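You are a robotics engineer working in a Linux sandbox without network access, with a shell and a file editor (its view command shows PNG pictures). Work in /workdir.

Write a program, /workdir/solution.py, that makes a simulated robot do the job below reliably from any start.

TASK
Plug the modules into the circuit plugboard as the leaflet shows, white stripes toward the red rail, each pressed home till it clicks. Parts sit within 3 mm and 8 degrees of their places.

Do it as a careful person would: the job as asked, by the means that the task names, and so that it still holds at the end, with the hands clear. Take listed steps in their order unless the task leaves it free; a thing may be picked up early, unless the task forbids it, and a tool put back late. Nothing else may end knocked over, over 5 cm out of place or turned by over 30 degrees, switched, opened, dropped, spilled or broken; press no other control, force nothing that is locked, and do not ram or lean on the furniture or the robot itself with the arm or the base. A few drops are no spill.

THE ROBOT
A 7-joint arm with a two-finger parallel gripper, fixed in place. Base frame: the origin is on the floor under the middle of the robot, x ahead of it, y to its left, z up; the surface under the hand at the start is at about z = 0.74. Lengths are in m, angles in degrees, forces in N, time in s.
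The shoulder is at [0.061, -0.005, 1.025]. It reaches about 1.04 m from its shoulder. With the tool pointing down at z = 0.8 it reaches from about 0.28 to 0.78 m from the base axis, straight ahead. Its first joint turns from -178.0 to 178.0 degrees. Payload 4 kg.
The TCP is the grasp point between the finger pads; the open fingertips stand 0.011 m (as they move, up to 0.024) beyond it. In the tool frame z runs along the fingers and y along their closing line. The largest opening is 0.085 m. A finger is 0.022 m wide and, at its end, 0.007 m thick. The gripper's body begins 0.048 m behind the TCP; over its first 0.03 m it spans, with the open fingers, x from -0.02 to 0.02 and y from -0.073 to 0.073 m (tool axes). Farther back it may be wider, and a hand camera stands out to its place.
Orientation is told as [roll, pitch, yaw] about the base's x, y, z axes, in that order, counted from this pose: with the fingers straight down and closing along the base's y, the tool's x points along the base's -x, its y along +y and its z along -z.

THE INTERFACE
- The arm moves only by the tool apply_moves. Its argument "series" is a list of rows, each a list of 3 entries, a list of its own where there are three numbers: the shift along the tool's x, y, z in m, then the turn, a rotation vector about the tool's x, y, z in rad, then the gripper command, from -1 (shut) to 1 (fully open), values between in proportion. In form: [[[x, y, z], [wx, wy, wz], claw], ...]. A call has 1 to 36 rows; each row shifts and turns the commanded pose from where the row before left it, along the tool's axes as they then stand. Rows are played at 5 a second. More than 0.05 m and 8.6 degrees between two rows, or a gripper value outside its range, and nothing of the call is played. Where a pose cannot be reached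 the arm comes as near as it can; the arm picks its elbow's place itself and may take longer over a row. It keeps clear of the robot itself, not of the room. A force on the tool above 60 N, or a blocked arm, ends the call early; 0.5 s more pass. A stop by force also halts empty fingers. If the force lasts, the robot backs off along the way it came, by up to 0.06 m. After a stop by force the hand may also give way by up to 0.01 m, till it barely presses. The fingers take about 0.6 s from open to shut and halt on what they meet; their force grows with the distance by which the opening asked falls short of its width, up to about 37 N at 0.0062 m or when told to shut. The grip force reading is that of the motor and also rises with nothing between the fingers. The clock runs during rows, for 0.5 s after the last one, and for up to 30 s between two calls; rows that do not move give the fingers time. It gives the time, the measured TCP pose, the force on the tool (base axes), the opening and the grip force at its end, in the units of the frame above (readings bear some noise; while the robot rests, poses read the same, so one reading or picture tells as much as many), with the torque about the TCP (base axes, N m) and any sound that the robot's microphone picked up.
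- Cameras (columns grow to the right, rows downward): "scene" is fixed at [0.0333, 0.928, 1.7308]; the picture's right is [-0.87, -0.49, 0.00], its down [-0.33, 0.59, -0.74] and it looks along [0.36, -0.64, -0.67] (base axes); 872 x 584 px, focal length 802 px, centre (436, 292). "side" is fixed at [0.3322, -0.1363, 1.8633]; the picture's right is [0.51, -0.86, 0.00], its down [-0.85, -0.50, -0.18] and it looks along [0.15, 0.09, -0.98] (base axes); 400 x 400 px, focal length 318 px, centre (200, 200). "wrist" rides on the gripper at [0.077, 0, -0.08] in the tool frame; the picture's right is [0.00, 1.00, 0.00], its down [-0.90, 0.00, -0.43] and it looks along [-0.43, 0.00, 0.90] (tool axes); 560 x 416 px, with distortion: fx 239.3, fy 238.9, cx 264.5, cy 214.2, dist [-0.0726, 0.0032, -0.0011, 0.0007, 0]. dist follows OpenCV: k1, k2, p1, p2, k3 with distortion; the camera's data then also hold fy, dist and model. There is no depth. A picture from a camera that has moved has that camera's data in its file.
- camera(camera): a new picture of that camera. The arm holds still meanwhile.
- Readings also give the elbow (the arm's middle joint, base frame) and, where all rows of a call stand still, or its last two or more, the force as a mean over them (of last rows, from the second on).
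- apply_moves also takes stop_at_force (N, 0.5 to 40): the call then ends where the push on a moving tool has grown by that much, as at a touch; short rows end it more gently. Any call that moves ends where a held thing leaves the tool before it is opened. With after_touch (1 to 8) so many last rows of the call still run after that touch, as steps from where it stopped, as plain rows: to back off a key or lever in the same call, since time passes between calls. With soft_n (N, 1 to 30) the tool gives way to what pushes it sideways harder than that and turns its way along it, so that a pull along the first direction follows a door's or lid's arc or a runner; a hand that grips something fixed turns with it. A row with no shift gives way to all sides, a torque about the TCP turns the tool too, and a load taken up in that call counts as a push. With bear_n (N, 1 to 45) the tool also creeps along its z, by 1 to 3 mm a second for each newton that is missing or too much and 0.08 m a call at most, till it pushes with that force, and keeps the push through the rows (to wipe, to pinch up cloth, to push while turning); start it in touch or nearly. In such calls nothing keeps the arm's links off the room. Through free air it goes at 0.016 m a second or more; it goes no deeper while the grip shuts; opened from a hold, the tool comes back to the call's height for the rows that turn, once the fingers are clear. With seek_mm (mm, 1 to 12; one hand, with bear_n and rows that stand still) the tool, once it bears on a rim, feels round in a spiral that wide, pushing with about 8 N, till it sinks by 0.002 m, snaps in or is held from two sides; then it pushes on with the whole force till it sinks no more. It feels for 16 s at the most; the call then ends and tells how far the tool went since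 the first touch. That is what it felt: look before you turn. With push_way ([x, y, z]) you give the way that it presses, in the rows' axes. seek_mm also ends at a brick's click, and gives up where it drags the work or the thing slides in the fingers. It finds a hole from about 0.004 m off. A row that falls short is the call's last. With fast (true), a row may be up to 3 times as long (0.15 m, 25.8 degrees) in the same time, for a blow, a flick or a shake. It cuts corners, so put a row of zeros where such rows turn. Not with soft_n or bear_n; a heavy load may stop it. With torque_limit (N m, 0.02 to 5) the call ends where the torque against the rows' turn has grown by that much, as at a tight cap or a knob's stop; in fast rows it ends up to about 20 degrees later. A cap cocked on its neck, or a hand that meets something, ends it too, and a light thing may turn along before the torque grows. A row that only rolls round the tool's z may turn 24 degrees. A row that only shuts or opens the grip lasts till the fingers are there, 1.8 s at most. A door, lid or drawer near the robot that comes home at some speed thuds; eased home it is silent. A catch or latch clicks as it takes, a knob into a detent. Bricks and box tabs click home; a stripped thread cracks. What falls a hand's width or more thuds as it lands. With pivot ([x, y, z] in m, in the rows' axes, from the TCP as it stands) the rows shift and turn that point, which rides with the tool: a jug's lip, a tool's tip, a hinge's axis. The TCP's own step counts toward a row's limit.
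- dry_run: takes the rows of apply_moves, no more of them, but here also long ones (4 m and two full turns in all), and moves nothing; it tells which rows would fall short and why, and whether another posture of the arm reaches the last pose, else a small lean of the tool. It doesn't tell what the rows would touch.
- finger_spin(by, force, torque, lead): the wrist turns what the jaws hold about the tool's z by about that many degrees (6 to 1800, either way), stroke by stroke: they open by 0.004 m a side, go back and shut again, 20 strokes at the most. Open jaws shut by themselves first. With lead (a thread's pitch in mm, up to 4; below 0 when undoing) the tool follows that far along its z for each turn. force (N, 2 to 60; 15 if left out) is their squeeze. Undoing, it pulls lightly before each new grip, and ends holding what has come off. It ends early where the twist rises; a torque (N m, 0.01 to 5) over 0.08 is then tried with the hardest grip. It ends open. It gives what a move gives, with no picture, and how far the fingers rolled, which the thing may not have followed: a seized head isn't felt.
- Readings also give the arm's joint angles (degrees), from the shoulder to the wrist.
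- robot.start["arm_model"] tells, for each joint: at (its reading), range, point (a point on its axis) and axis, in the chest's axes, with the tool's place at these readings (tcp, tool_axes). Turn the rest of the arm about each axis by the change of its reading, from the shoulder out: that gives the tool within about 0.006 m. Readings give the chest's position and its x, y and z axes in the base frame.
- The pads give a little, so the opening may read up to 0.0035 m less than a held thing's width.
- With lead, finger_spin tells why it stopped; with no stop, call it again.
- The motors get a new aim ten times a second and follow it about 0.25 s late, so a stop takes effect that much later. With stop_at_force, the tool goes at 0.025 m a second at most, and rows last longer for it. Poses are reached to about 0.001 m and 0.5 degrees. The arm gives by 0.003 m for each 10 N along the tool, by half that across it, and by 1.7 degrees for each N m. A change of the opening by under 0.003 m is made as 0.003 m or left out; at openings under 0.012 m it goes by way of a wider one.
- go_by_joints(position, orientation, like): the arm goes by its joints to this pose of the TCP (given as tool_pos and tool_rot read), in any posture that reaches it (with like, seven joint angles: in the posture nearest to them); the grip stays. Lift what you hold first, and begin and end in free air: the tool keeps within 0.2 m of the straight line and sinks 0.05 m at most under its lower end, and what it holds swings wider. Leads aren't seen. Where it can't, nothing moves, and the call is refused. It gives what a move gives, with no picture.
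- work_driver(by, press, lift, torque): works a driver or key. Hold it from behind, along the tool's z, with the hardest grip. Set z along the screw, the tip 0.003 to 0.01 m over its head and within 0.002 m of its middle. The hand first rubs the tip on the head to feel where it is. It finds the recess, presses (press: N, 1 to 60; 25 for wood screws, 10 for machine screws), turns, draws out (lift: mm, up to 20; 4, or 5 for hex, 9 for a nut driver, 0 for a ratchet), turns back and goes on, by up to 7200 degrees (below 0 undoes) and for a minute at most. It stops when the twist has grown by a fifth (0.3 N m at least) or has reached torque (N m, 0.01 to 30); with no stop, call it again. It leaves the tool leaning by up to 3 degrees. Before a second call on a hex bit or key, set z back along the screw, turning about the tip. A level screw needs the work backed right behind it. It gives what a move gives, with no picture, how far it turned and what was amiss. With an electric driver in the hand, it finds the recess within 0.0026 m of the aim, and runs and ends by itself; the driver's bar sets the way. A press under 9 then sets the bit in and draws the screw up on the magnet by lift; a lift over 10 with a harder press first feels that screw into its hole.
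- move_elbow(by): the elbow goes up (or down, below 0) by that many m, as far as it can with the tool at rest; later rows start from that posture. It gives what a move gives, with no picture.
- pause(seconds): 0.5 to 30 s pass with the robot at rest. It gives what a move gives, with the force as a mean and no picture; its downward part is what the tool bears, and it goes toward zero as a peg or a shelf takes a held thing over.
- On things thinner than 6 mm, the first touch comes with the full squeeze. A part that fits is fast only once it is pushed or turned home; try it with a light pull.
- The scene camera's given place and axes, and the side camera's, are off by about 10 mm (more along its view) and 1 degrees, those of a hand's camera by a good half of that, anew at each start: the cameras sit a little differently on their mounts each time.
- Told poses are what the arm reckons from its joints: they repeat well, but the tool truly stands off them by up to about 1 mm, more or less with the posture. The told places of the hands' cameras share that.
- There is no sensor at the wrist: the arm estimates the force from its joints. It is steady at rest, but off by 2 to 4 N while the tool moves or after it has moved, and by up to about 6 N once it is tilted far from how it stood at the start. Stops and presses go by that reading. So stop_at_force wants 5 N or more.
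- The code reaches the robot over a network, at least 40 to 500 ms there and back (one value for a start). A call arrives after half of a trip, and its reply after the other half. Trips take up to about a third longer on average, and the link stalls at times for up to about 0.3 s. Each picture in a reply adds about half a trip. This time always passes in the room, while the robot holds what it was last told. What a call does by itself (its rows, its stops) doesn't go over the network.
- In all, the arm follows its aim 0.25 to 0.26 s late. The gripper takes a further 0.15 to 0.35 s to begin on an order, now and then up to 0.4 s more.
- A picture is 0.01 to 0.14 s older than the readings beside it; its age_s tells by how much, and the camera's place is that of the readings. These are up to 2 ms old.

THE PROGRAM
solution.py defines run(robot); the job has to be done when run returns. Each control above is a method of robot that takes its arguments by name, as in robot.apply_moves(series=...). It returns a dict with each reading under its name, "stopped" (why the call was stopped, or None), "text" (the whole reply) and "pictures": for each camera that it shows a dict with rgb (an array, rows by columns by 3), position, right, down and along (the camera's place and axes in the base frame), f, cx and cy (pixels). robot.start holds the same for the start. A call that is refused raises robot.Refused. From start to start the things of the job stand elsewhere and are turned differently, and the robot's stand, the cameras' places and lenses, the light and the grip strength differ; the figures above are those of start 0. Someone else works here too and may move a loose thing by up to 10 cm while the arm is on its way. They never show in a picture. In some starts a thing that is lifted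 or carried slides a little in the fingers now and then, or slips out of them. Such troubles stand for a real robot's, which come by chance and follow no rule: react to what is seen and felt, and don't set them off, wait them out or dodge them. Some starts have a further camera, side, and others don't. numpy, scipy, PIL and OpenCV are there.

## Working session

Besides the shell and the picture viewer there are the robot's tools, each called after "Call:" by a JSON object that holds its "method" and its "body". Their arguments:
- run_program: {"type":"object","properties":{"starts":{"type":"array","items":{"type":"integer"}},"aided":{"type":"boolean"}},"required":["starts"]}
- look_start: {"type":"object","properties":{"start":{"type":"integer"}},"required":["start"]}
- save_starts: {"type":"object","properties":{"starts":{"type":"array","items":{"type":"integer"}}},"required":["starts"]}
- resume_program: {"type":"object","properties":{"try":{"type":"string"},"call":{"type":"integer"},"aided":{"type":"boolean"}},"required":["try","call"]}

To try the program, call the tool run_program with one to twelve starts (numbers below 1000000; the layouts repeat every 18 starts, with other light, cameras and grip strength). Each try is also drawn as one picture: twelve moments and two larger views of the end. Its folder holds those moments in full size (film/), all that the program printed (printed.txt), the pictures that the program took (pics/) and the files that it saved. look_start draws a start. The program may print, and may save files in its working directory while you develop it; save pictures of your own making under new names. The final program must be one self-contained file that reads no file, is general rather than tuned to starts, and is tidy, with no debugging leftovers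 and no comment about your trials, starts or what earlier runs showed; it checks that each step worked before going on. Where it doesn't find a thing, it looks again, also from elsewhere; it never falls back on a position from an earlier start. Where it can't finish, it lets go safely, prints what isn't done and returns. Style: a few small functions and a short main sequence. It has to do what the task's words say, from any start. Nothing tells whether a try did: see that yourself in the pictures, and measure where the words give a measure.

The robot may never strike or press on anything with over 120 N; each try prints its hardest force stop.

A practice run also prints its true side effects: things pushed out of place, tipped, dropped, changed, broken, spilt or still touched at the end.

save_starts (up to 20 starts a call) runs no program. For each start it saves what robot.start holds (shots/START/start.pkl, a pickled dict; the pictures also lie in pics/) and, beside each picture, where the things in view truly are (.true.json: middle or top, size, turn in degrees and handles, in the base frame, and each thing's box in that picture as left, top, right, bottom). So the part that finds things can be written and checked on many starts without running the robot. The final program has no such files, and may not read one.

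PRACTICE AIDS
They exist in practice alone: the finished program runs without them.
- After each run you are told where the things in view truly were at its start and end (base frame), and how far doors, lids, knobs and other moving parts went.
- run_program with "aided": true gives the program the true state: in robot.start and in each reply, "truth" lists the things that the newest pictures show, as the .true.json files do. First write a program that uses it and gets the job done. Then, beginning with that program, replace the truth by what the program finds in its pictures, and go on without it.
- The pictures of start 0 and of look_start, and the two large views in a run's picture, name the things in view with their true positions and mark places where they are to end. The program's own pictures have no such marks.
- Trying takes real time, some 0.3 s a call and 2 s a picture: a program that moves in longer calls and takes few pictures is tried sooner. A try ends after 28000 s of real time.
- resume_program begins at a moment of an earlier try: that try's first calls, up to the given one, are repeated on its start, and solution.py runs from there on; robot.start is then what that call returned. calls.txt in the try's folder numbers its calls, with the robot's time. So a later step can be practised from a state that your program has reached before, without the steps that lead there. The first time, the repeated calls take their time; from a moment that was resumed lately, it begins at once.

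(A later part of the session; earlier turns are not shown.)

```bash
cd /workdir && cat src/p1_base.py src/p2_arm.py src/p3_cam.py
```

```text
"""Plugs the modules of the lamp circuit into the plugboard, in the leaflet's order.

The wrist camera is calibrated on the board's sockets; then board, trays, leaflet and modules are
located. Each module is measured from close by, turned upright (by way of the table where one
grip won't do), measured again in the hand, felt into its sockets and pressed till it clicks.
"""
import collections
import functools
import itertools
from dataclasses import dataclass, field

import cv2
import numpy as np
from scipy import ndimage
from scipy.optimize import least_squares
from scipy.spatial import cKDTree
from scipy.spatial.transform import Rotation

# The leaflet's steps. Columns count from the battery, rows from the red rail.
Step = collections.namedtuple("Step", "kind column row")
CIRCUIT = [Step(*step) for step in (
    ("link", 0, 1), ("fuse", 0, 0),
    ("red lamp", 1, 2), ("blue resistor", 1, 1), ("link", 1, 0),
    ("yellow lamp", 2, 2), ("beige resistor", 2, 1), ("diode", 2, 0),
    ("green lamp", 3, 2), ("beige resistor", 3, 1), ("link", 3, 0),
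    ("orange lamp", 4, 2), ("blue resistor", 4, 1), ("diode", 4, 0),
)]

# Sizes in m. A module's frame lies in the middle of its body: y towards the stripe, z away from the pins.
TABLE_Z = 0.74
BOARD = np.array([0.31, 0.23, 0.03])
BOARD_TOP = TABLE_Z + BOARD[2]
SLOT_PITCH, PIN_PITCH, PIN_LENGTH = 0.058, 0.019, 0.014
RAIL_Y, RAIL_LENGTH = 0.096, 0.27
BODY = np.array([0.011, 0.019, 0.010])

UP = np.array([0.0, 0.0, 1.0])
FINGERS_DOWN = np.diag([-1.0, 1.0, -1.0])


class Setback(Exception):
    """A step didn't work; the robot has to look again before it goes on."""


# ---------------------------------------------------------------- geometry

def unit(v):
    return v / np.maximum(np.linalg.norm(v, axis=-1, keepdims=True), 1e-12)


def turn(vector):
    """Rotation matrices for rotation vectors."""
    vector = np.asarray(vector, float)
    return Rotation.from_rotvec(vector.reshape(-1, 3)).as_matrix().reshape(vector.shape + (3,))


def pose(rotation=np.eye(3), position=(0, 0, 0)):
    rotation, position = np.asarray(rotation, float), np.asarray(position, float)
    out = np.zeros(np.broadcast_shapes(rotation.shape[:-2], position.shape[:-1]) + (4, 4))
    out[..., :3, :3], out[..., :3, 3], out[..., 3, 3] = rotation, position, 1
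    return out


def flat_pose(x, y, z, yaw):
    return pose(turn(UP * yaw), (x, y, z))


def shifted(frame, by):
    return pose(frame[..., :3, :3], frame[..., :3, 3] + by)


def carry(frame, points):
    """Points given in a frame, expressed in that frame's parent."""
    return points @ np.swapaxes(frame[..., :3, :3], -1, -2) + frame[..., None, :3, 3]


def apart(a, b):
    """Distance and angle (degrees) between two poses."""
    cosine = ((a[..., :3, :3] * b[..., :3, :3]).sum((-1, -2)) - 1) / 2
    return np.linalg.norm(a[..., :3, 3] - b[..., :3, 3], axis=-1), np.degrees(np.arccos(np.clip(cosine, -1, 1)))


def angle_about(a, b, axis):
    return np.degrees(np.arctan2((np.cross(a, b) * axis).sum(-1), (a * b).sum(-1)))


def grid(*axes):
    return np.array(list(itertools.product(*axes)), float)


@dataclass
class Boxes:
    """Oriented boxes: their frames and half sizes."""
    frames: np.ndarray = field(default_factory=lambda: np.zeros((0, 4, 4)))
    halves: np.ndarray = field(default_factory=lambda: np.zeros((0, 3)))

    @staticmethod
    def spanning(*spans):
        """Boxes from (x0, x1, y0, y1, z0, z1)."""
        spans = np.array(spans, float).reshape(-1, 3, 2)
        return Boxes(pose(position=spans.mean(2)), abs(spans[..., 1] - spans[..., 0]) / 2)

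    def at(self, frame):
        return Boxes(frame @ self.frames, self.halves)

    def grown(self, by):
        return Boxes(self.frames, self.halves + by)

    def __add__(self, other):
        return Boxes(np.concatenate([self.frames, other.frames]), np.concatenate([self.halves, other.halves]))

    def near(self, point, radius):
        keep = self.depths(point[None])[:, 0] > -radius
        return Boxes(self.frames[keep], self.halves[keep])

    def depths(self, points):
        """How deep each point lies in each box (below 0: outside)."""
        depth = self.halves[:, None] - abs(carry(np.linalg.inv(self.frames), points))
        return np.minimum(np.minimum(depth[..., 0], depth[..., 1]), depth[..., 2])

    def contain(self, point):
        """Whether a point lies well inside a box."""
        return self.depths(point[None]).max() > 0.004

    def pierced(self, origin, points):
        """Whether the lines of sight from origin to the points pass through a box."""
        inverse = np.linalg.inv(self.frames)
        start = carry(inverse, np.reshape(origin, (-1, 3)))
        way = carry(inverse, points) - start + 1e-12
        reach = self.halves[:, None] / abs(way)
        enter, leave = (-start / way - reach).max(-1), (-start / way + reach).min(-1)
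        return ((enter < leave) & (enter < 1) & (leave > 0)).any(0)


def box_gaps(rotations, centres, halves, half):
    """Gaps, by separating axes, between boxes (one per last index) and an upright box round the origin."""
    def rolled(values, axis):
        return np.roll(values, -1, axis), np.roll(values, -2, axis)

    size, half, centres = abs(rotations), half[:, None, None], centres[:, None]
    faces = abs(centres) - half - (size * halves).sum(1, keepdims=True)
    own_faces = abs((rotations * centres).sum(0)) - halves - (size * half).sum(0)
    (c1, c2), (r1, r2), (a1, a2) = rolled(centres, 0), rolled(rotations, 0), rolled(half, 0)
    (b1, b2), (s1, s2) = rolled(halves, 0), rolled(size, 1)
    edges = abs(c2 * r1 - c1 * r2) - a1 * abs(r2) - a2 * abs(r1) - b1 * s2 - b2 * s1 - 1e-5
    edges /= np.sqrt(np.maximum(1 - size * size, 1e-12))
    return np.maximum(np.maximum(faces.max((0, 1)), own_faces.max(0)), edges.max((0, 1)))


def clearance(frames, movers, things, most=0.03):
    """For each frame, the least gap between the boxes riding on it and the things (below 0: overlap)."""
    out, reach = np.full(len(frames), most), np.linalg.norm(movers.halves, axis=1) + most
    centres = carry(frames, movers.frames[:, :3, 3])
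    for inverse, half in zip(np.linalg.inv(things.frames), things.halves):
        local = carry(inverse, centres.reshape(-1, 3)).reshape(centres.shape)
        outside = np.maximum(abs(local) - half, 0)
        n, m = np.nonzero(np.einsum("nmi,nmi->nm", outside, outside) < reach ** 2)
        if len(n):
            rotations = (inverse[:3, :3] @ frames[n, :3, :3] @ movers.frames[m, :3, :3]).transpose(1, 2, 0)
            np.minimum.at(out, n, box_gaps(rotations.copy(), local[n, m].T.copy(), movers.halves[m].T.copy(), half))
    return out

# ---------------------------------------------------------------- the arm

FULL_OPENING, HOVER = 0.085, 0.035
HAND_BODY = Boxes.spanning(
    (-0.020, 0.020, -0.046, 0.046, -0.105, -0.050), (-0.038, 0.038, -0.038, 0.038, -0.170, -0.102),
    (-0.056, -0.030, -0.015, 0.015, -0.124, -0.085), (0.030, 0.079, -0.046, 0.046, -0.170, -0.139),
    (-0.043, 0.043, -0.043, 0.043, -0.355, -0.170),
) + Boxes(pose(turn([0, -0.445, 0]), (0.083, 0, -0.101))[None], np.full((1, 3), 0.015))


def fingertip(opening):
    """How far the fingertips stand beyond the TCP."""
    return np.interp(opening, [0, 0.022, 0.038, 0.051, 0.07, 0.085], [0.0242, 0.0236, 0.0223, 0.0203, 0.016, 0.011])


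def finger_boxes(opening):
    y, z = opening / 2, fingertip(opening)
    parts = [(0.011, y, y + 0.007, z - 0.038, z), (0.007, y, y + 0.014, z - 0.040, z - 0.006),
             (0.014, y, y + 0.032, z - 0.062, z - 0.042), (0.019, 0, y + 0.030 + (0.085 - opening) * 0.4, -0.1, z - 0.060)]
    return Boxes.spanning(*[(-x, x, side * y0, side * y1, z0, z1) for x, y0, y1, z0, z1 in parts for side in (1, -1)])


def hand_boxes(opening):
    return finger_boxes(opening) + HAND_BODY


def hand_pose(position, yaw, lean=(0, 0, 0)):
    """Fingers down, turned by yaw about the vertical, then leant by a level rotation vector (radians)."""
    return pose(turn(lean) @ turn(np.multiply.outer(yaw, UP)) @ FINGERS_DOWN, position)


def pitched_pose(position, yaw, pitch):
    """Fingers down, turned by yaw and pitched so that the camera rises (degrees)."""
    return hand_pose(position, np.radians(yaw)) @ pose(turn(np.multiply.outer(np.radians(pitch), [0, 1, 0])))


class Arm:
    """Moves the tool along checked paths and keeps track of the commanded pose."""

    def __init__(self, robot):
        self.robot, self.state, self.clicked = robot, robot.start, False
        model, chest = robot.start["arm_model"], np.array(robot.start["chest position"])
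        joints = np.array([model["point"][1], model["point"][3], model["point"][5], model["tcp"]])
        self.links = np.linalg.norm(np.diff(joints, axis=0), axis=1)
        self.shoulder = chest + [*model["point"][0][:2], joints[0, 2]]
        self.aim, self.opening, self.shut = self.tool, FULL_OPENING, False

    @property
    def tool(self):
        rotation = Rotation.from_euler("xyz", self.state["tool_rot"], degrees=True).as_matrix()
        return pose(rotation @ FINGERS_DOWN, self.state["tool_pos"])

    def call(self, control, **arguments):
        try:
            reply = getattr(self.robot, control)(**arguments)
        except self.robot.Refused as refusal:
            raise Setback(f"{control} was refused ({refusal})") from refusal
        self.clicked |= any(sound in str(reply.get("heard")) for sound in ("snap", "click"))
        if "tool_pos" in reply:
            self.state = reply
        return reply

    def posture(self, tools):
        """Stretch of the arm (1 is straight), bearing, and the three wrist angles, with the elbow up."""
        upper, lower, hand = self.links
        fingers = tools[..., :3, 2]
        wrist = tools[..., :3, 3] - hand * fingers - self.shoulder
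        span = np.linalg.norm(wrist, axis=-1, keepdims=True)
        hinge = unit(np.cross(UP, wrist))
        along = (span ** 2 + upper ** 2 - lower ** 2) / (2 * span)
        elbow = (along * wrist + np.sqrt(np.maximum(upper ** 2 - along ** 2, 0)) * np.cross(wrist, hinge)) / span
        forearm = unit(wrist - elbow)
        bend = unit(np.cross(forearm, fingers))
        return (span[..., 0] / (upper + lower), np.degrees(np.arctan2(wrist[..., 1], wrist[..., 0])),
                angle_about(hinge, bend, -forearm), angle_about(forearm, fingers, bend),
                angle_about(-bend, tools[..., :3, 1], -fingers))

    def reaches(self, tools):
        stretch, _, twist, bend, roll = self.posture(tools)
        return (stretch > 0.42) & (stretch < 0.985) & (abs(twist) < 110) & (bend > 18) & (bend < 108) & (abs(roll) < 152)

    def yaw_and_lean(self, tool, roll=None):
        """The arguments of hand_pose for a tool pose, with the yaw wound as the last joint will be."""
        fingers = tool[:3, 2]
        lean = unit(np.cross(-UP, fingers)) * np.arccos(np.clip(-fingers[2], -1, 1))
        level = turn(-lean) @ tool[:3, :3] @ FINGERS_DOWN
        _, bearing, _, _, planned_roll = self.posture(tool)
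        near = np.radians((planned_roll if roll is None else roll) + bearing + 180)
        return near + (np.arctan2(level[1, 0], level[0, 0]) - near + np.pi) % (2 * np.pi) - np.pi, lean

    def route(self, stations):
        """Closely spaced poses from the commanded pose through the stations."""
        keys = [np.hstack([self.aim[:3, 3], *self.yaw_and_lean(self.aim, self.state["joint angles"][6])])]
        keys += [np.hstack([tool[:3, 3], *self.yaw_and_lean(tool)]) for tool in stations]
        steps = []
        for a, b in zip(keys, keys[1:]):
            count = max(np.linalg.norm(b[:3] - a[:3]) / 0.04, np.linalg.norm(b[3:] - a[3:]) / 0.13)
            steps += [*np.linspace(a, b, int(count) + 2)[1:], b]
        steps = np.array(steps)
        return hand_pose(steps[:, :3], steps[:, 3], steps[:, 4:])

    def rows(self, poses):
        grip = -1.0 if self.shut else min(1.0, 2 * self.opening / FULL_OPENING - 1)
        steps = np.linalg.inv(np.concatenate([self.aim[None], poses[:-1]])) @ poses
        turns = Rotation.from_matrix(steps[:, :3, :3]).as_rotvec()
        return [[step[:3, 3].tolist(), rotation.tolist(), float(grip)] for step, rotation in zip(steps, turns)]

    def can_follow(self, poses):
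        """Whether the arm gets through the poses, and without straightening its wrist."""
        _, _, twist, bend, _ = self.posture(poses)
        if (abs(twist) > 125).any() or (bend < 12).any():
            return False
        kept = poses[::-1][::-(-len(poses) // 36)][::-1]
        return "would fall short" not in self.call("dry_run", series=self.rows(kept))

    def play(self, poses, **options):
        """Moves through the poses; tells whether the end was reached."""
        for first in range(0, len(poses), 36):
            part = poses[first:first + 36]
            reply = self.call("apply_moves", series=self.rows(part), **options)
            distance, angle = apart(part[-1], self.tool)
            strayed = bool(reply["stopped"]) or distance > 0.006 or angle > 2.5
            error = Rotation.from_matrix(self.tool[:3, :3] @ part[-1, :3, :3].T).as_rotvec()
            self.aim = pose(turn(error * (1 if angle > 2.5 else 0.25)) @ part[-1, :3, :3], self.tool[:3, 3])
            if strayed:
                return False
            self.aim[:3, 3] += 0.7 * (part[-1, :3, 3] - self.tool[:3, 3])
        return True

    def slide(self, goal, step=0.02, **options):
        """Moves straight to a nearby pose."""
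        distance, angle = apart(self.aim, goal)
        share = np.linspace(0, 1, int(max(distance / step, angle / 7)) + 2)[1:, None]
        rotation = Rotation.from_matrix(goal[:3, :3] @ self.aim[:3, :3].T).as_rotvec()
        way = goal[:3, 3] - self.aim[:3, 3]
        return self.play(pose(turn(share * rotation) @ self.aim[:3, :3], self.aim[:3, 3] + share * way), **options)

    def rise(self, way=UP):
        """Backs off from the work, with a second move if the first falls short; tells whether it got clear."""
        goal = shifted(self.aim, HOVER * way)
        return self.slide(goal, step=0.008) or self.slide(goal, step=0.008)

    def rest(self):
        self.play(np.repeat(self.aim[None], 2, 0))

    def grip(self):
        """Shuts the fingers and returns the gap that is left."""
        self.shut = True
        self.rest()
        return self.state["finger_gap"]

    def open(self, opening):
        self.opening, self.shut = opening, False
        self.rest()

    def regain_posture(self):
        """Goes up into free air, and there by the joints back to the posture that the paths are planned for."""
        bearing = np.arctan2(self.aim[1, 3], self.aim[0, 3])
        place = (0.45 * np.cos(bearing), 0.45 * np.sin(bearing), 1.05)
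        self.rise()
        self.slide(pose(self.aim[:3, :3], place), step=0.04)
        if self.tool[2, 3] > 0.96:
            self.call("go_by_joints", position=list(place), orientation=[0, 0, 180],
                      like=[np.degrees(bearing), 15, 0, 90, 0, 75, 0])
            self.aim = self.tool

    def detours(self, goal):
        """Lists of stations that end at the goal, the most direct first."""
        yield [goal]
        ends = self.aim, goal
        for height in (0.86, 0.92):
            yield [shifted(end, UP * max(0, height - end[2, 3])) for end in ends] + [goal]
        for height, radius in ((0.90, 0.66), (0.94, 0.55), (1.0, 0.48)):
            inner = []
            for end in ends:
                yaw, lean = self.yaw_and_lean(end)
                place = end[:2, 3] * min(1, radius / np.linalg.norm(end[:2, 3]))
                inner.append(hand_pose([*place, max(height, end[2, 3])], yaw, lean * 0.5))
            yield inner + [goal]
            yield [shifted(self.aim, UP * 0.04)] + inner + [shifted(goal, UP * 0.04), goal]

    def travel(self, goal, obstacles, load=Boxes()):
        """Goes to the goal by the first way that is clear and within reach; tells whether there is one."""
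        if self.state["joint angles"][5] < 0 or abs(self.state["joint angles"][4]) > 160:
            self.regain_posture()
        movers = hand_boxes(self.opening) + load
        ends = np.array([self.aim, goal])
        end_gaps = clearance(ends, movers, obstacles)
        for stations in self.detours(goal):
            poses = self.route(stations)
            away = np.linalg.norm(poses[:, None, :3, 3] - ends[:, :3, 3], axis=-1)
            needed = np.minimum(0.02, (end_gaps - 0.003 + 0.15 * away).min(1))
            if (clearance(poses, movers, obstacles) >= needed).all() and self.can_follow(poses):
                if self.play(poses):
                    return True
                raise Setback("the move ended early: " + (self.state["stopped"] or "it fell short").split(";")[0])
        return False


# ---------------------------------------------------------------- pictures

CAMERA_IN_TOOL = pose(np.array([[0, -0.9025, -0.4308], [1, 0, 0], [0, -0.4308, 0.9025]]), (0.077, 0, -0.08))


class View:
    """A picture of the wrist camera. The mount corrects the camera's told place."""

    def __init__(self, picture, tool, opening, mount):
        self.rgb = np.asarray(picture["rgb"])[..., :3].astype(np.float32)
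        axes = np.column_stack([picture["right"], picture["down"], picture["along"]])
        self.told = pose(Rotation.from_matrix(axes).as_matrix(), picture["position"])
        self.tool, self.opening, self.frame = tool, opening, self.told @ mount
        self.focal = np.array([picture["f"], picture.get("fy", picture["f"])])
        self.centre = np.array([picture["cx"], picture["cy"]]) - 0.5
        self.distortion = np.array(picture.get("dist", np.zeros(5)), float)

    @property
    def eye(self):
        return self.frame[:3, 3]

    def dots(self):
        return dark_dots(self)

    def pixels(self, points):
        """Where points of the base frame appear; those far off the axis land outside the picture."""
        local = (points - self.eye) @ self.frame[:3, :3]
        depth = np.maximum(local[..., 2], 1e-3)
        x, y = np.clip(local[..., 0] / depth, -1.7, 1.7), np.clip(local[..., 1] / depth, -1.3, 1.3)
        k1, k2, p1, p2, k3 = self.distortion
        r2 = x * x + y * y
        gain = 1 + r2 * (k1 + r2 * (k2 + r2 * k3)) + 2 * (p1 * y + p2 * x)
        return np.stack([x * gain + p2 * r2, y * gain + p1 * r2], -1) * self.focal + self.centre

    def rays(self, pixels):
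        matrix = np.array([[self.focal[0], 0, self.centre[0]], [0, self.focal[1], self.centre[1]], [0, 0, 1]])
        flat = cv2.undistortPoints(np.vstack([pixels, self.centre])[:, None], matrix, self.distortion)[:-1, 0]
        return np.column_stack([flat, np.ones(len(flat))]) @ self.frame[:3, :3].T

    def on_level(self, pixels, height):
        """The points at a height that the pixels show."""
        rays = self.rays(pixels)
        return self.eye + rays * (height - self.eye[2]) / np.minimum(rays[:, 2:], -1e-3)

    def unhidden(self, margin=3):
        """1 where the hand doesn't cover the picture, else 0."""
        mask = np.ones(self.rgb.shape[:2], np.uint8)
        hand = (finger_boxes(self.opening) + Boxes(HAND_BODY.frames[:1], HAND_BODY.halves[:1])).at(self.tool)
        for frame, half in zip(hand.frames, hand.halves):
            outline = cv2.convexHull(np.int32(self.pixels(carry(frame, grid(*[(-1, 0, 1)] * 3) * half)).round()))
            cv2.fillConvexPoly(mask, outline, 0)
        return cv2.erode(mask, np.ones((2 * margin + 1,) * 2, np.uint8)).astype(np.float32)


def sample(image, pixels):
    """The image's values at the pixels, interpolated; 0 outside."""
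    flat = np.asarray(pixels, np.float32).reshape(-1, 2)
    padded = np.concatenate([flat, np.zeros((-len(flat) % 512 + 512, 2), np.float32)]).reshape(-1, 512, 2)
    values = cv2.remap(image, padded, None, cv2.INTER_LINEAR)
    return values.reshape((-1,) + image.shape[2:])[:len(flat)].reshape(pixels.shape[:-1] + image.shape[2:])


# ---------------------------------------------------------------- the board

def slot_in_board(step):
    """The pose of a plugged-in module. The board's frame lies on its top, y towards the red rail."""
    return pose(position=((step.column - 2) * SLOT_PITCH, (1 - step.row) * SLOT_PITCH, BODY[2]))


def sockets_of(steps):
    return np.array([slot_in_board(step)[:3, 3] + (0, side * PIN_PITCH / 2, -BODY[2])
                     for step in steps for side in (1, -1)])


SOCKETS = sockets_of(CIRCUIT)
LEVEL_DOUBTS = np.array([0, -0.008, 0.008, -0.016, 0.016])


def dark_dots(view, paleness=0.55):
    """The pixels of small, round, dark spots on a light ground that is at least so pale."""
    grey = cv2.GaussianBlur(np.log(view.rgb.mean(2) + 5), (0, 0), 1.8)
    xx, yy, xy = [cv2.Sobel(grey, -1, *orders, scale=0.25) for orders in ((2, 0), (0, 2), (1, 1))]
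    depth, stretch = (xx + yy) / 2, np.hypot((xx - yy) / 2, xy)
    ground = cv2.medianBlur(np.uint8(view.rgb), 15).astype(np.float32)
    plain = (ground.min(2) > paleness * ground.max(2)) & (ground.mean(2) > 70) & (view.unhidden() > 0)
    peaks = (depth == ndimage.maximum_filter(depth, 7)) & (depth > 0.02) & (stretch < 0.45 * depth) & plain
    y, x = np.array(np.nonzero(peaks[3:-3, 3:-3])) + 3

    def vertex(before, after):
        return (before - after) / (2 * (before + after - 2 * depth[y, x]) - 1e-9)

    return np.column_stack([x + vertex(depth[y, x - 1], depth[y, x + 1]), y + vertex(depth[y - 1, x], depth[y + 1, x])])


def rail_contrast(view, boards):
    """How red the red rail and how blue the blue rail look, if the board lay at these poses."""
    points = grid(np.linspace(-0.12, 0.12, 13), (RAIL_Y, -RAIL_Y), [0])
    colours = np.log(sample(view.rgb, view.pixels(carry(boards, points))) + 10)
    return ((colours[..., 0] - colours[..., 2]) * np.sign(points[:, 1])).mean(-1)


def guess_board(views):
    """The board's pose, to a cm or so, from the view in which most sockets line up; or None."""
    best, most = None, 12
    for view, height in itertools.product(views, BOARD_TOP + LEVEL_DOUBTS):
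        spots = view.on_level(view.dots, height)
        spots = spots[np.linalg.norm(spots - view.eye, axis=1) < 0.45]
        tree = cKDTree(spots)
        pairs = tree.query_pairs(SLOT_PITCH * 1.05, output_type="ndarray")
        pairs = np.concatenate([pairs, pairs[:, ::-1]])
        pairs = pairs[np.linalg.norm(spots[pairs[:, 0]] - spots[pairs[:, 1]], axis=1) > SLOT_PITCH * 0.95]
        if not len(pairs):
            continue
        way = spots[pairs[:, 1]] - spots[pairs[:, 0]]
        frames = pose(turn(np.outer(np.arctan2(way[:, 1], way[:, 0]), UP)), spots[pairs[:, 0]])
        boards = (frames[:, None] @ pose(position=-SOCKETS[8:20])).reshape(-1, 4, 4)
        misses = tree.query(carry(boards, SOCKETS), distance_upper_bound=0.006)[0]
        scores = np.maximum(1 - (misses / 0.006) ** 2, 0).sum(1)
        top = np.argsort(-scores)[:200]
        scores = scores[top] + 8 * rail_contrast(view, boards[top])
        if scores.max() > most:
            best, most = shifted(boards[top[scores.argmax()]], UP * (BOARD_TOP - height)), scores.max()
    return best


def matched_sockets(view, board, sockets, slack):
    """Sockets and the dark dots that show them, if the board may appear up to slack off its place."""
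    doubts, most = (LEVEL_DOUBTS, 4) if slack > 0.01 else (LEVEL_DOUBTS[:1], 2.5)
    places, best = carry(board, sockets), (sockets[:0], view.dots[:0])
    for height in board[2, 3] + doubts:
        offsets = (view.on_level(view.dots, height)[None] - places[:, None])[..., :2]
        near = np.linalg.norm(places - view.eye, axis=1) < 0.38
        socket, dot = np.nonzero((np.linalg.norm(offsets, axis=-1) < slack) & near[:, None])
        offsets = offsets[socket, dot]
        agree = np.maximum(1 - ((offsets[:, None] - offsets) ** 2).sum(-1) / 0.004 ** 2, 0)
        if agree.sum(1).max(initial=0) > most:
            good, most = agree[agree.sum(1).argmax()] > 0, agree.sum(1).max()
            best = sockets[socket[good]], view.dots[dot[good]]
    return best


def adjust_board(views, board, sockets, mount=None, slacks=(0.009, 0.002)):
    """Fits the board's pose to its free sockets in the views, and the camera's mount too if one is given.

    Returns the board, the mount and the number of sockets that fit.
    """
    def apply(change):
        if mount is None:
            return board @ flat_pose(*change[:2], 0, change[2]), None
        fitted = mount @ pose(turn(change[7:]), change[4:7])
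        for view in views:
            view.frame = view.told @ fitted
        return board @ flat_pose(*change[:2], change[3], change[2]), fitted

    def errors(change):
        moved, _ = apply(change)
        misses = [(view.pixels(carry(moved, seen)) - dots).ravel() for view, (seen, dots) in zip(views, matches)]
        return np.concatenate(misses + [change * 20, [(moved[2, 3] - BOARD_TOP) * 500]])

    change = np.zeros(3 if mount is None else 10)
    for slack in slacks:
        moved, _ = apply(change)
        matches = [matched_sockets(view, moved, sockets, slack) for view in views]
        change = least_squares(errors, change, loss="soft_l1", f_scale=0.4, x_scale=0.01).x
    return *apply(change), sum(len(dots) for _, dots in matches)
```

```bash
cd /workdir && cat src/p4_scene.py src/p5_fit.py
```

```text
# ---------------------------------------------------------------- the other things on the table

MAP_CELL = 0.002
MAP_X, MAP_Y = np.arange(0.26, 1.0, MAP_CELL), np.arange(-0.8, 0.95, MAP_CELL)
RIM, HOLDER = 0.011, 0.021

TABLE_BOXES = Boxes.spanning((0.15, 1.3, -1.0, 1.0, TABLE_Z - 0.1, TABLE_Z))
BOARD_BOXES = Boxes(pose(position=[(0, 0, -BOARD[2] / 2)]), BOARD[None] / 2)
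TRAY_BOXES = Boxes.spanning(
    (-0.155, 0.155, -0.13, 0.13, 0, 0.005), (-0.125, 0.125, -0.095, 0.095, 0, HOLDER),
    (-0.155, -0.150, -0.13, 0.13, 0, RIM), (0.150, 0.155, -0.13, 0.13, 0, RIM),
    (-0.155, 0.155, -0.13, -0.125, 0, RIM), (-0.155, 0.155, 0.125, 0.13, 0, RIM))
CORD_TRAY_BOXES = Boxes.spanning((0, 0.2, -0.155, 0.155, 0, RIM), (0.015, 0.2, -0.14, 0.14, 0, 0.018))
LEAFLET_BOXES = (Boxes.spanning((-0.002, 0.03, -0.212, 0.212, 0, 0.305)).at(pose(turn([0, np.radians(30), 0])))
                 + Boxes.spanning((0, 0.16, -0.212, 0.212, 0, 0.005)))


def board_white(views, board):
    """The colour of the board's blank parts, against which other colours are judged."""
    blank = carry(board, grid((np.arange(4) - 1.5) * SLOT_PITCH, np.linspace(-0.08, 0.08, 9), [0]))
    seen = [sample(view.rgb, view.pixels(blank))[sample(view.unhidden(), view.pixels(blank)) > 0.99] for view in views]
    return np.percentile(np.concatenate(seen), 60, axis=0).astype(np.float32)


def tones(view, white):
    """Per pixel: redness, blueness (both against green) and brightness, as logarithms; the board's are 0."""
    logs = np.log((cv2.GaussianBlur(view.rgb, (0, 0), 0.7) + 8) / (white + 8))
    return np.dstack([logs[..., 0] - logs[..., 1], logs[..., 2] - logs[..., 1], logs.max(2)])


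def ramp(value, low, high):
    return np.clip((value - low) / (high - low), 0, 1).astype(np.float32)


def level_map(views, images, height, screens=Boxes()):
    """For each cell of the map, the least value that the views show at that height; 0 if the screens hide it."""
    cells = np.stack([*np.meshgrid(MAP_X, MAP_Y), np.full((len(MAP_Y), len(MAP_X)), height)], -1)
    least = np.full(cells.shape[:2], np.inf, np.float32)
    for view, image in zip(views, images):
        seen = unit(view.eye - cells)[..., 2] > 0.68
        pixels = view.pixels(cells[seen])
        hidden = (sample(view.unhidden(), pixels) < 0.99) | screens.pierced(view.eye, cells[seen])
        least[seen] = np.minimum(least[seen], np.where(hidden, np.inf, sample(image, pixels)))
    return np.where(np.isfinite(least), least, 0).astype(np.float32)


def map_pixels(points):
    return (points[..., :2] - (MAP_X[0], MAP_Y[0])) / MAP_CELL


def blank_out(chart, frame, half):
    cv2.fillConvexPoly(chart, np.int32(map_pixels(carry(frame, np.array(
        [(-1, -1, 0), (-1, 1, 0), (1, 1, 0), (1, -1, 0)]) * (*half, 0)))), 0)


def climb(score, frames, shift, tilt, rounds, tries=24):
    """Improves each frame's score by random steps in its own axes that shrink round by round."""
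    random, scores = np.random.default_rng(0), score(frames)
    for size in np.geomspace(1, 0.15, rounds):
        steps = random.normal(size=(2, len(frames), tries, 3)) * size
        steps *= random.random(steps.shape) < 0.6
        trials = frames[:, None] @ pose(turn(steps[0] * tilt), steps[1] * shift)
        values = score(trials.reshape(-1, 4, 4)).reshape(len(frames), tries)
        best = trials[np.arange(len(frames)), values.argmax(1)]
        frames = np.where((values.max(1) > scores)[:, None, None], best, frames)
        scores = np.maximum(scores, values.max(1))
    return frames, scores


def find_pattern(chart, pattern, yaws):
    """Where on the table a chart best shows a pattern, and how well. pattern(blur) gives its points and weights."""
    def match(blur):
        soft, (points, weights) = cv2.GaussianBlur(chart, (0, 0), blur / MAP_CELL), pattern(blur)
        return lambda frames: (sample(soft, map_pixels(carry(frames, points))) * weights).mean(-1)

    coarse, places = match(0.008), grid(MAP_X[::6], MAP_Y[::6], [TABLE_Z])
    starts = [places[coarse(pose(turn(UP * yaw), places)).argmax()] for yaw in yaws]
    frames = pose(turn(np.outer(yaws, UP)), starts)
    frames, _ = climb(coarse, frames, (0.006, 0.006, 0), (0, 0, 0.04), 6)
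    frames, scores = climb(match(0.002), frames, (0.003, 0.003, 0), (0, 0, 0.015), 10)
    return frames[scores.argmax()], scores.max()


def outline(corners):
    """The pattern of a bright area's border, with the area to the left of its run."""
    corners = np.column_stack([corners, np.zeros(len(corners))])
    points = np.concatenate([np.linspace(a, b, 10)[1:-1] for a, b in zip(corners, corners[1:])])
    inward = np.repeat(np.cross(UP, unit(np.diff(corners, axis=0))), 8, 0) * 1.5
    return lambda blur: (np.concatenate([points + inward * blur, points - inward * blur]), np.repeat((2, -2), len(points)))


def rails(blur):
    """The pattern of the red and the blue rail and of the blanks beyond their ends."""
    points = grid(np.linspace(-0.15, 0.15, round(0.3 / blur)), (RAIL_Y, -RAIL_Y), [0])
    return points, np.sign(points[:, 1]) * np.sign(RAIL_LENGTH / 2 - abs(points[:, 0]))


def board_by_rails(views, white, height):
    """The board's pose by its rails, which the modules never cover."""
    shades = [tones(view, white) for view in views]
    red = level_map(views, [ramp(shade[..., 0], 0.3, 0.9) for shade in shades], height)
    blue = level_map(views, [ramp(shade[..., 1] - shade[..., 0], 0.2, 0.8) for shade in shades], height)
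    thin = [cv2.morphologyEx(chart, cv2.MORPH_TOPHAT, np.ones((7, 7), np.uint8)) for chart in (red, blue)]
    board, fit = find_pattern(thin[0] - thin[1], rails, np.radians(range(0, 360, 6)))
    if fit < 0.15:
        raise Setback("the board's rails aren't found")
    return shifted(board, UP * (height - TABLE_Z))


def find_table_edges(views, white, board):
    """The y of the table's right and left edge: where the look of the clear strip before the board changes most."""
    strip = np.stack(np.broadcast_arrays(np.arange(0.3, 0.46, 0.01)[:, None], MAP_Y, TABLE_Z), -1)
    steps = []
    for view in views:
        pixels = view.pixels(strip)
        shade = sample(tones(view, white) * np.float32([3, 3, 1]), pixels)
        seen = (sample(view.unhidden(), pixels) > 0.99) & (unit(view.eye - strip)[..., 2] > 0.55)
        step = np.linalg.norm(np.roll(shade, 3, 1) - np.roll(shade, -3, 1), axis=-1)
        steps.append(np.ma.masked_where(~(np.roll(seen, 3, 1) & np.roll(seen, -3, 1)), np.minimum(step, 0.6)))
    profile = np.ma.median(np.ma.concatenate(steps), 0).filled(0)
    edges = []
    for side in (-1, 1):
        outward = side * (MAP_Y - board[1, 3])
        merit = np.where(outward > 0.45, profile - 2 * np.maximum(outward - 0.55, 0), -1)
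        edges.append(MAP_Y[merit.argmax()])
    return edges


def find_fixtures(views, white, board, edges):
    """The module trays' frames, and boxes for them, the cord trays, the leaflet and what lies beyond the edges."""
    shades, screens = [tones(view, white) for view in views], BOARD_BOXES.at(board).grown(0.002)
    wood = level_map(views, [ramp(shade[..., 0] - shade[..., 1], 0.2, 0.4) for shade in shades], TABLE_Z + RIM, screens)
    wood[(MAP_Y < edges[0]) | (MAP_Y > edges[1])] = 0
    paper = level_map(views, [ramp(shade[..., 2], -0.9, -0.1) * ramp(shade[..., 0] - shade[..., 1], 0.3, 0.15)
                              for shade in shades], TABLE_Z + 0.004, screens)
    paper[:, MAP_X < board[0, 3]] = 0
    paper = np.maximum.accumulate(cv2.morphologyEx(paper, cv2.MORPH_OPEN, np.ones((25, 1), np.uint8)), 1)
    facing = np.radians(np.arange(-20, 21, 5))
    leaflet, fit = find_pattern(paper, outline([(0.05, 0.21), (0, 0.21), (0, -0.21), (0.05, -0.21)]), facing)
    if fit < 0.15:
        raise Setback("the leaflet isn't found")
    trays, boxes = [], TABLE_BOXES + LEAFLET_BOXES.at(shifted(leaflet, -0.002 * leaflet[:3, 0]))
    boxes += Boxes.spanning((0, 1.3, edges[0] - 0.3, edges[0], 0.6, 1.5), (0, 1.3, edges[1], edges[1] + 0.3, 0.6, 1.5))
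    for _ in range(2):
        corners = np.array([(1, 1), (-1, 1), (-1, -1), (1, -1), (1, 1)]) * TRAY_BOXES.halves[0, :2]
        tray, fit = find_pattern(wood, outline(corners), np.radians(range(-90, 90, 6)))
        if fit > 0.4:
            trays.append(tray)
            boxes += TRAY_BOXES.at(tray)
            blank_out(wood, tray, TRAY_BOXES.halves[0, :2] + 0.004)
    wood[:, MAP_X < leaflet[0, 3] - 0.1] = 0
    wood = cv2.morphologyEx(wood, cv2.MORPH_CLOSE, np.ones((1, 13), np.uint8))
    for _ in range(2):
        tray, fit = find_pattern(wood, outline([(0.1, 0.155), (0, 0.155), (0, -0.155), (0.1, -0.155)]), facing)
        if fit > 0.3:
            boxes += CORD_TRAY_BOXES.at(tray)
            blank_out(wood, tray, (0.25, 0.165))
    return trays, boxes


def find_holes(views, trays):
    """The poses that a module would have in each free pair of holes of the trays, either way round."""
    frames = []
    spots = [(view, view.on_level(dark_dots(view, paleness=0.2), TABLE_Z + HOLDER)) for view in views]
    spots = np.concatenate([points[unit(view.eye - points)[:, 2] > 0.75] for view, points in spots])
    for tray in trays:
        points = spots[(abs(carry(np.linalg.inv(tray), spots))[:, :2] < TRAY_BOXES.halves[1, :2] - 0.01).all(1)]
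        together = np.linalg.norm(points[:, None] - points, axis=-1) < 0.002
        first = (together.sum(1) >= 2) & (together.argmax(1) == np.arange(len(points))) if len(points) else []
        for a, b in itertools.permutations([points[group].mean(0) for group in together[first]], 2):
            way = np.sign((a - b) @ tray[:3, 0]) * tray[:3, 0]
            if np.linalg.norm(a - b - PIN_PITCH * way) < 0.0015:
                frames.append(pose(np.column_stack([np.cross(way, UP), way, UP]), (a + b) / 2 + BODY[2] * UP))
    return np.reshape(frames, (-1, 4, 4))


# ---------------------------------------------------------------- where to look from

def viewpoints(arm, target, obstacles):
    """Reachable, clear tool poses from which the camera sees a point from close by, with their drawbacks."""
    options = grid(range(0, 360, 30), (0, 20, 40), range(0, 360, 45), (14, 30), (0.15, 0.19, 0.24))
    yaw, pitch, bearing, slant, distance = options.T
    bearing, slant = np.radians(bearing), np.radians(slant)
    way = np.column_stack([np.sin(slant) * np.cos(bearing), np.sin(slant) * np.sin(bearing), np.cos(slant)])
    tools = pitched_pose((0, 0, 0), yaw, pitch)
    cameras = tools @ CAMERA_IN_TOOL
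    tools[:, :3, 3] = target + way * distance[:, None] - cameras[:, :3, 3]
    x, y, z = np.einsum("nij,ni->jn", cameras[:, :3, :3], -way)
    framed = (y > -0.55 * z) & (((abs(x) < 0.7 * z) & (y < 0.02 * z)) | ((abs(x) < 0.16 * z) & (y < 0.45 * z)))
    keep = np.nonzero(framed & arm.reaches(tools) & (tools[:, 2, 3] > TABLE_Z + 0.085))[0]
    keep = keep[clearance(tools[keep], hand_boxes(FULL_OPENING), obstacles) > 0.02]
    eyes = target + way[keep] * distance[keep, None]
    around = target + grid((-0.012, 0.012), (-0.012, 0.012), [0.006])
    hidden = np.array([obstacles.pierced(eye, around).mean() for eye in eyes])
    return tools[keep], way[keep], 8 * distance[keep] + 2 * hidden


def next_viewpoints(arm, target, obstacles, earlier):
    """The best few tool poses for a further look at a point, given the views of it so far."""
    tools, ways, cost = viewpoints(arm, target, obstacles)
    distance, angle = apart(tools, arm.aim)
    cost = cost + distance + angle / 250
    if earlier:
        likeness = (ways @ unit(np.array([view.eye for view in earlier]) - target).T).max(1)
        cost -= np.minimum(np.degrees(np.arccos(np.clip(likeness, -1, 1))), 48) / 30
    return tools[np.argsort(cost)[:40:4]]



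# ---------------------------------------------------------------- measuring a module

# A body's redness and blueness, their spreads along and across the hue, and its range of brightness.
COLOURS = {
    "link": (0.05, 0.02, 0.15, 0.05, -4.0, -1.1), "fuse": (0.01, 0.0, 0.05, 0.025, -0.08, 1.0),
    "beige resistor": (0.145, -0.235, 0.055, 0.02, -0.35, 0.3), "blue resistor": (-0.29, 0.45, 0.15, 0.1, -1.2, 0.3),
    "diode": (0.3, 0.42, 0.14, 0.08, -1.3, 0.3), "red lamp": (0.85, -0.08, 0.2, 0.08, -1.0, 0.3),
    "yellow lamp": (0.17, -0.82, 0.2, 0.05, -0.7, 0.4), "green lamp": (-0.5, -0.41, 0.18, 0.09, -1.3, 0.3),
    "orange lamp": (0.56, -0.56, 0.13, 0.05, -0.6, 0.4),
}
STRIPE_COLOUR = (0.02, -0.02, 0.12, 0.08, -0.4, 1.0)
STRIPE_SPAN, ROUNDING = (0.0108, 0.0162), 0.0002
TOP_PARTS = {"link": (0.012, 0.0013), "fuse": (0.011, 0.0028), "resistor": (0.008, 0.0031), "diode": (0.0055, 0.002)}
PATCH_CELL, PATCH_SIZE = 0.0005, 192
ALIKE_TURNS = pose(turn(np.outer(np.arange(4) * np.pi / 2, (0, 1, 0)))[:, None] @ turn([0 * UP, np.pi * UP])).reshape(8, 4, 4)


def striped(kind):
    return kind == "diode" or kind.endswith("lamp")


def same_turns(kind):
    """The turns that leave a module as it was."""
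    return ALIKE_TURNS[:1 if striped(kind) else 2]


def likeness(shade, colour, shadow=0.0):
    """From 0 to 1: how well each pixel's tones match a colour that may lie in so deep a shadow."""
    red, blue, along, across, darkest, lightest = colour
    x, y = unit(np.float32([red, blue]) if np.hypot(red, blue) > 0.1 else np.float32([1, -1]))
    red, blue, light = shade[..., 0] - red, shade[..., 1] - blue, shade[..., 2]
    off = (((red * x + blue * y) / along) ** 2 + ((blue * x - red * y) / across) ** 2
           + ((light - np.clip(light, darkest - shadow, lightest)) / 0.12) ** 2)
    return 1 / (1 + (off / 4) ** 2)


def local_black(shade):
    """A link's colour in a patch, where it may shine or lie in a shadow: that of the darkest grey area of its size."""
    middle, hue = shade[36:-36, 36:-36], COLOURS["link"][:5]
    greys = np.where((likeness(middle, (*hue, 0)) > 0.5) & (middle[..., 2] > -3), middle[..., 2], 0)
    return *hue, np.clip(np.sort(greys, None)[round(0.0006 / PATCH_CELL ** 2)], -1.3, -0.8)


@dataclass
class Sketch:
    """What a module shows, as samples of lines (point, step, sideways offset) and of faces (point, area vector)."""
    lines: np.ndarray
    faces: np.ndarray
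    white: np.ndarray


def line_samples(a, b, radius=0.0):
    """Samples of an edge, or of both outlines of a rod."""
    count = max(1, round(np.linalg.norm(np.subtract(b, a)) / (0.003 if radius else 0.0055)))
    step = np.subtract(b, a) / count
    return [[*(a + step * (k + 0.5)), *step, offset] for k in range(count) for offset in {-radius, radius}]


def detail_lines(kind):
    """The pins, the part on top and the borders of the stripe."""
    rods = [((0, y, -0.011), (0, y, -0.022), 0.0018) for y in (-PIN_PITCH / 2, PIN_PITCH / 2)]
    if kind.endswith("lamp"):
        rods.append(((0, 0, 0.011), (0, 0, 0.017), 0.0045))
    else:
        half, radius = TOP_PARTS[kind.split()[-1]]
        rods.append(((0, -half, 0.0115), (0, half, 0.0115), radius))
    if kind.endswith("resistor"):
        rods += [((-0.002, y, 0.014), (0.002, y, 0.014), 0.0009) for y in (-0.0039, 0, 0.0039)]
        rods += [((0, side * 0.009, 0.0115), (0, side * 0.014, 0.0115), 0.0007) for side in (-1, 1)]
    if striped(kind):
        for y in STRIPE_SPAN:
            bends = [(-BODY[0], y, -0.002), (-BODY[0], y, BODY[2]), (BODY[0], y, BODY[2]), (BODY[0], y, -0.002)]
            rods += [(a, b, 0.0) for a, b in zip(bends, bends[1:])]
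    return [row for rod in rods for row in line_samples(*rod)]


@functools.cache
def sketch(kind=None):
    """The sketch of a kind of module, or of the bare body."""
    corners = grid(*[(-1, 1)] * 3) * (BODY - ROUNDING)
    lines = [row for a, b in itertools.combinations(corners, 2) if (a != b).sum() == 1 for row in line_samples(a, b)]
    counts, faces = np.array([3, 7, 3] if kind else [2, 4, 2]), []
    for axis, side in itertools.product(range(3), (-1, 1)):
        ticks = [[side] if k == axis else (np.arange(n) + 0.5) * 2 / n - 1 for k, n in enumerate(counts)]
        area = np.prod(np.delete(2 * BODY / counts, axis))
        faces += [[*point, *(np.eye(3)[axis] * side * area)] for point in grid(*ticks) * BODY]
    faces = np.array(faces)
    white = bool(kind and striped(kind)) & (faces[:, 1] > 0.01) & (faces[:, 2] > -0.002) & (faces[:, 4] == 0)
    faces[white, 1] = (faces[white, 1] + 2 * np.mean(STRIPE_SPAN)) / 3
    return Sketch(np.float32(lines + (detail_lines(kind) if kind else [])), np.float32(faces), white)


class Patch:
    """The part of a view around a point, redrawn as if the camera had aimed at it, with what a fit reads."""

    def __init__(self, view, target, kind, white, obstacles, in_hand=False):
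        self.eye, self.distance = view.eye, np.linalg.norm(target - view.eye)
        along = unit(target - view.eye)
        right = unit(np.cross(view.frame[:3, 1], along))
        self.axes = np.column_stack([right, np.cross(along, right), along])
        ticks = (np.arange(PATCH_SIZE) - PATCH_SIZE / 2) * PATCH_CELL
        plane = target + ticks[None, :, None] * self.axes[:, 0] + ticks[:, None, None] * self.axes[:, 1]
        shade = sample(tones(view, white), view.pixels(plane))
        fronts = plane[::4, ::4] + (view.eye - plane[::4, ::4]) * 0.012 / self.distance
        free = np.float32(~obstacles.pierced(view.eye, fronts.reshape(-1, 3))).reshape(fronts.shape[:2])
        unhidden = np.ones(view.rgb.shape[:2], np.float32) if in_hand else view.unhidden()
        self.seen = (sample(unhidden, view.pixels(plane)) > 0.99) * cv2.resize(free, shade.shape[:2])
        dx, dy = [cv2.Sobel(shade * np.float32([2, 2, 1]), -1, *order, scale=1 / 8) for order in ((1, 0), (0, 1))]
        energy = cv2.GaussianBlur((dx * dx + dy * dy).sum(2), (0, 0), 3) + 0.012 ** 2
        grain = np.dstack([(dy * dy - dx * dx).sum(2), -2 * (dx * dy).sum(2)]) / energy[..., None]
        colour = local_black(shade) if kind == "link" else COLOURS[kind]
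        body, stripe = likeness(shade, colour), likeness(shade, STRIPE_COLOUR)
        foreign = 1 - likeness(shade, colour, shadow=0.7)
        self.maps = np.dstack([grain / 2, 0.65 * body - 0.35 * foreign, stripe - body]) * self.seen[..., None]
        self.maps, self.blurred = np.float32(self.maps), {}

    def project(self, frames, points):
        local = (points @ np.float32(np.swapaxes(frames[:, :3, :3], 1, 2) @ self.axes)
                 + np.float32((frames[:, None, :3, 3] - self.eye) @ self.axes))
        return (local[..., 0] + 1j * local[..., 1]) * (np.float32(self.distance / PATCH_CELL) / local[..., 2])

    def read(self, places, blur):
        if blur not in self.blurred:
            gain = np.float32([max(1, blur / 0.0009)] * 2 + [1, 1])
            self.blurred[blur] = cv2.GaussianBlur(self.maps, (0, 0), blur / PATCH_CELL) * gain
        return sample(self.blurred[blur], np.stack([places.real, places.imag], -1) + PATCH_SIZE / 2)

    def score(self, frames, drawing, blur, common=0.0):
        """How well the picture shows the sketch at each pose: about the mm of line that are confirmed.

        The more common the body's colour is in its surroundings, the less it counts.
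        """
        lines, faces = drawing.lines, drawing.faces
        eyes = np.float32(np.einsum("nij,ni->nj", frames[:, :3, :3], self.eye - frames[:, :3, 3]))[:, None]
        way = 1 / (eyes - lines[:, :3] + 1e-12)
        middle, reach = -lines[:, :3] * way, np.float32(BODY - ROUNDING - 1e-4) * abs(way)
        enter, leave = middle - reach, middle + reach
        enter = np.maximum(np.maximum(enter[..., 0], enter[..., 1]), enter[..., 2])
        leave = np.minimum(np.minimum(leave[..., 0], leave[..., 1]), leave[..., 2])
        places = self.project(frames, lines[:, :3])
        steps = self.project(frames, lines[:, :3] + lines[:, 3:6]) - places
        length = abs(steps) + 1e-6
        heading = steps / length
        values = self.read(places + 1j * heading * lines[:, 6] / PATCH_CELL, blur)
        heading *= heading
        along = values[..., 0] * heading.real + values[..., 1] * heading.imag - 0.15 * (lines[:, 6] != 0)
        total = (along * length * ((enter > leave) | (leave < 0))).sum(1) * PATCH_CELL * 1000
        areas = np.maximum(eyes[:, 0] @ faces[:, 3:].T - (faces[:, :3] * faces[:, 3:]).sum(1), 0) / self.distance
        values = self.read(self.project(frames, faces[:, :3]), blur)
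        return total + (np.where(drawing.white, values[..., 3], values[..., 2] - common) * areas).sum(1) * 1.2e5


@functools.cache
def all_attitudes():
    """Rotations that cover the ways a bare body can lie, its alike turns taken as one."""
    count = np.arange(110) + 0.5
    slope, bearing = np.arccos(count / len(count)), count * np.pi * (3 - 5 ** 0.5)
    angles = [(b, s, spin) for b, s in zip(bearing, slope) for spin in np.radians(range(0, 90, 15))]
    return Rotation.from_euler("ZXZ", angles).as_matrix() @ turn([np.pi / 2, 0, 0])


def distinct(frames, scores, count, turns):
    """The best poses that differ from each other by more than one of the turns, and their scores."""
    order, kept = np.argsort(-scores), []
    while len(order) and len(kept) < count:
        kept.append(order[0])
        distance, angle = apart(frames[order, None], frames[order[0]] @ turns)
        order = order[((distance > 0.003) | (angle > 14)).all(1)]
    return frames[kept], scores[kept]


def levelled(frames):
    """The frames, each tilted about its upper face till that lies level."""
    axes = frames[np.arange(len(frames)), :3, abs(frames[:, 2, :3]).argmax(1)]
    axes = axes * np.sign(axes[:, 2:])
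    return pose(turn(np.cross(axes, UP)) @ frames[:, :3, :3], frames[:, :3, 3] + (axes - UP) * BODY[2])


def pose_scorer(patches, solids, drawing, blur, common):
    """Scores poses by the patches; it favours those that lie level, and shuns those that sink into a solid."""
    probes = grid((-1, 0, 1), (-1, 1), (-1, 0, 1)) * BODY

    def score(frames):
        depths = solids.depths(carry(frames, probes).reshape(-1, 3)).max(0, initial=0).reshape(len(frames), -1)
        sunk = np.maximum(depths - 0.0015, 0).sum(1)
        level = np.exp((abs(frames[:, 2, :3]).max(1) - 1) / 0.0004)
        return sum(patch.score(frames, drawing, blur, common) - 1.5e3 * sunk + 6 * level for patch in patches)
    return score


def fit_body(patches, target, solids, common):
    """A few poses near the target at which the patches show a bare body."""
    coarse, middling, fine = [pose_scorer(patches, solids, sketch(), blur, common) for blur in (0.002, 0.0014, 0.0008)]
    ticks = (-0.012, -0.006, 0, 0.006, 0.012)
    frames = pose(all_attitudes()[:, None], target + grid(ticks, ticks, (-0.008, 0, 0.008))[1::2]).reshape(-1, 4, 4)
    scores = np.concatenate([coarse(part) for part in np.array_split(frames, 24)])
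    frames, _ = distinct(*climb(middling, frames[np.argsort(-scores)[:160]], 0.003, 0.15, 7, 12), 24, ALIKE_TURNS)
    return distinct(*climb(fine, frames, 0.0015, 0.08, 8, 16), 5, ALIKE_TURNS)[0]


def fit_module(patches, kind, target, solids):
    """Poses of a module near the target that the patches bear out, the best first, and their scores.

    Shadows share a link's colour, so a link is sought with less weight on colour.
    """
    solids, commons = solids.near(target, 0.05), (0.3, 0.5) if kind == "link" else (0.0,)
    fine, finest = [pose_scorer(patches, solids, sketch(kind), blur, commons[0]) for blur in (0.0006, 0.0004)]
    frames = np.concatenate([fit_body(patches, target, solids, common) for common in commons])
    frames = (frames[:, None] @ ALIKE_TURNS).reshape(-1, 4, 4)
    frames, _ = distinct(*climb(fine, frames, 0.001, 0.07, 7, 12), 5, same_turns(kind))
    frames = np.concatenate([frames, levelled(frames[:2])])
    return distinct(*climb(finest, frames, 0.0006, 0.04, 14, 32), 5, same_turns(kind))


def evidence(patches, kind, frame):
    """How surely a module lies at a pose: it has to fit, and fit worse when shifted, as a mere strip would not."""
    ways = unit(frame[:3, :3].T[abs(frame[2, :3]) < 0.8] * (0.008, 0.008, 0)) * 0.008
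    shifts = np.concatenate([ways, -ways])[:, None] + grid(*[(-0.0007, 0, 0.0007)] * 3)
    frames = shifted(frame, np.concatenate([[np.zeros(3)], *shifts]))
    scores = sum(patch.score(frames, sketch(kind), 0.0006) for patch in patches) / max(len(patches), 1)
    return min(scores[0] / 2, scores[0] - scores[1:].max()) if patches else 0


# ---------------------------------------------------------------- spotting modules

def blob_places(charts, cells):
    """Places, two cm or so apart, at which the charts show a blob of a module's size; the clearest first."""
    blobs = np.array([cv2.GaussianBlur(cv2.medianBlur(chart, 5), (0, 0), 1.2) - cv2.GaussianBlur(chart, (0, 0), 5)
                      for chart in charts])
    merits = blobs + 0.15 * (blobs == ndimage.maximum_filter(blobs, (5, 11, 11)))
    left, places = cells[blobs > 0.04][np.argsort(-merits[blobs > 0.04])], []
    while len(left) and len(places) < 300:
        places.append(left[0])
        left = left[np.linalg.norm((left - left[0])[:, :2], axis=1) > 0.018]
    return places


def spot_modules(views, white, board):
    """For each kind, the places where the views show its colour. On the white board, the fuse shows by its shades."""
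    cells = np.stack(np.broadcast_arrays(MAP_X[::2], MAP_Y[::2, None], np.reshape([0.012, 0.022, 0.031], (3, 1, 1))), -1)
    beyond = (abs((cells - board[:3, 3]) @ board[:3, :2]) - BOARD[:2] / 2).max(-1)
    aboard = beyond < 0
    cells[..., 2] += np.where(aboard, BOARD_TOP, TABLE_Z)
    total, weights = np.zeros(aboard.shape + (len(COLOURS),), np.float32), np.full(aboard.shape, 0.05, np.float32)
    for view in views:
        weight = ramp(unit(view.eye - cells)[..., 2], 0.65, 0.9)
        near = weight > 0
        pixels = view.pixels(cells[near])
        behind = view.eye + (cells[near] - view.eye) * 1.3
        weight[near] *= (sample(view.unhidden(), pixels) > 0.99) & (
            aboard[near] | ~BOARD_BOXES.at(board).grown(0.001).pierced(view.eye, behind))
        shade = sample(tones(view, white), pixels)
        total[near] += np.stack([likeness(shade, colour) for colour in COLOURS.values()], -1) * weight[near, None]
        weights += weight
    spots = {}
    for kind, charts in zip(COLOURS, np.moveaxis(total / weights[..., None], -1, 0).copy()):
        if kind == "fuse":
            charts[aboard] = (1 - charts[aboard]) / 2
        charts[(beyond < 0.009) & (beyond > -0.004)] = 0
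        spots[kind] = blob_places(charts, cells)
    return spots
```

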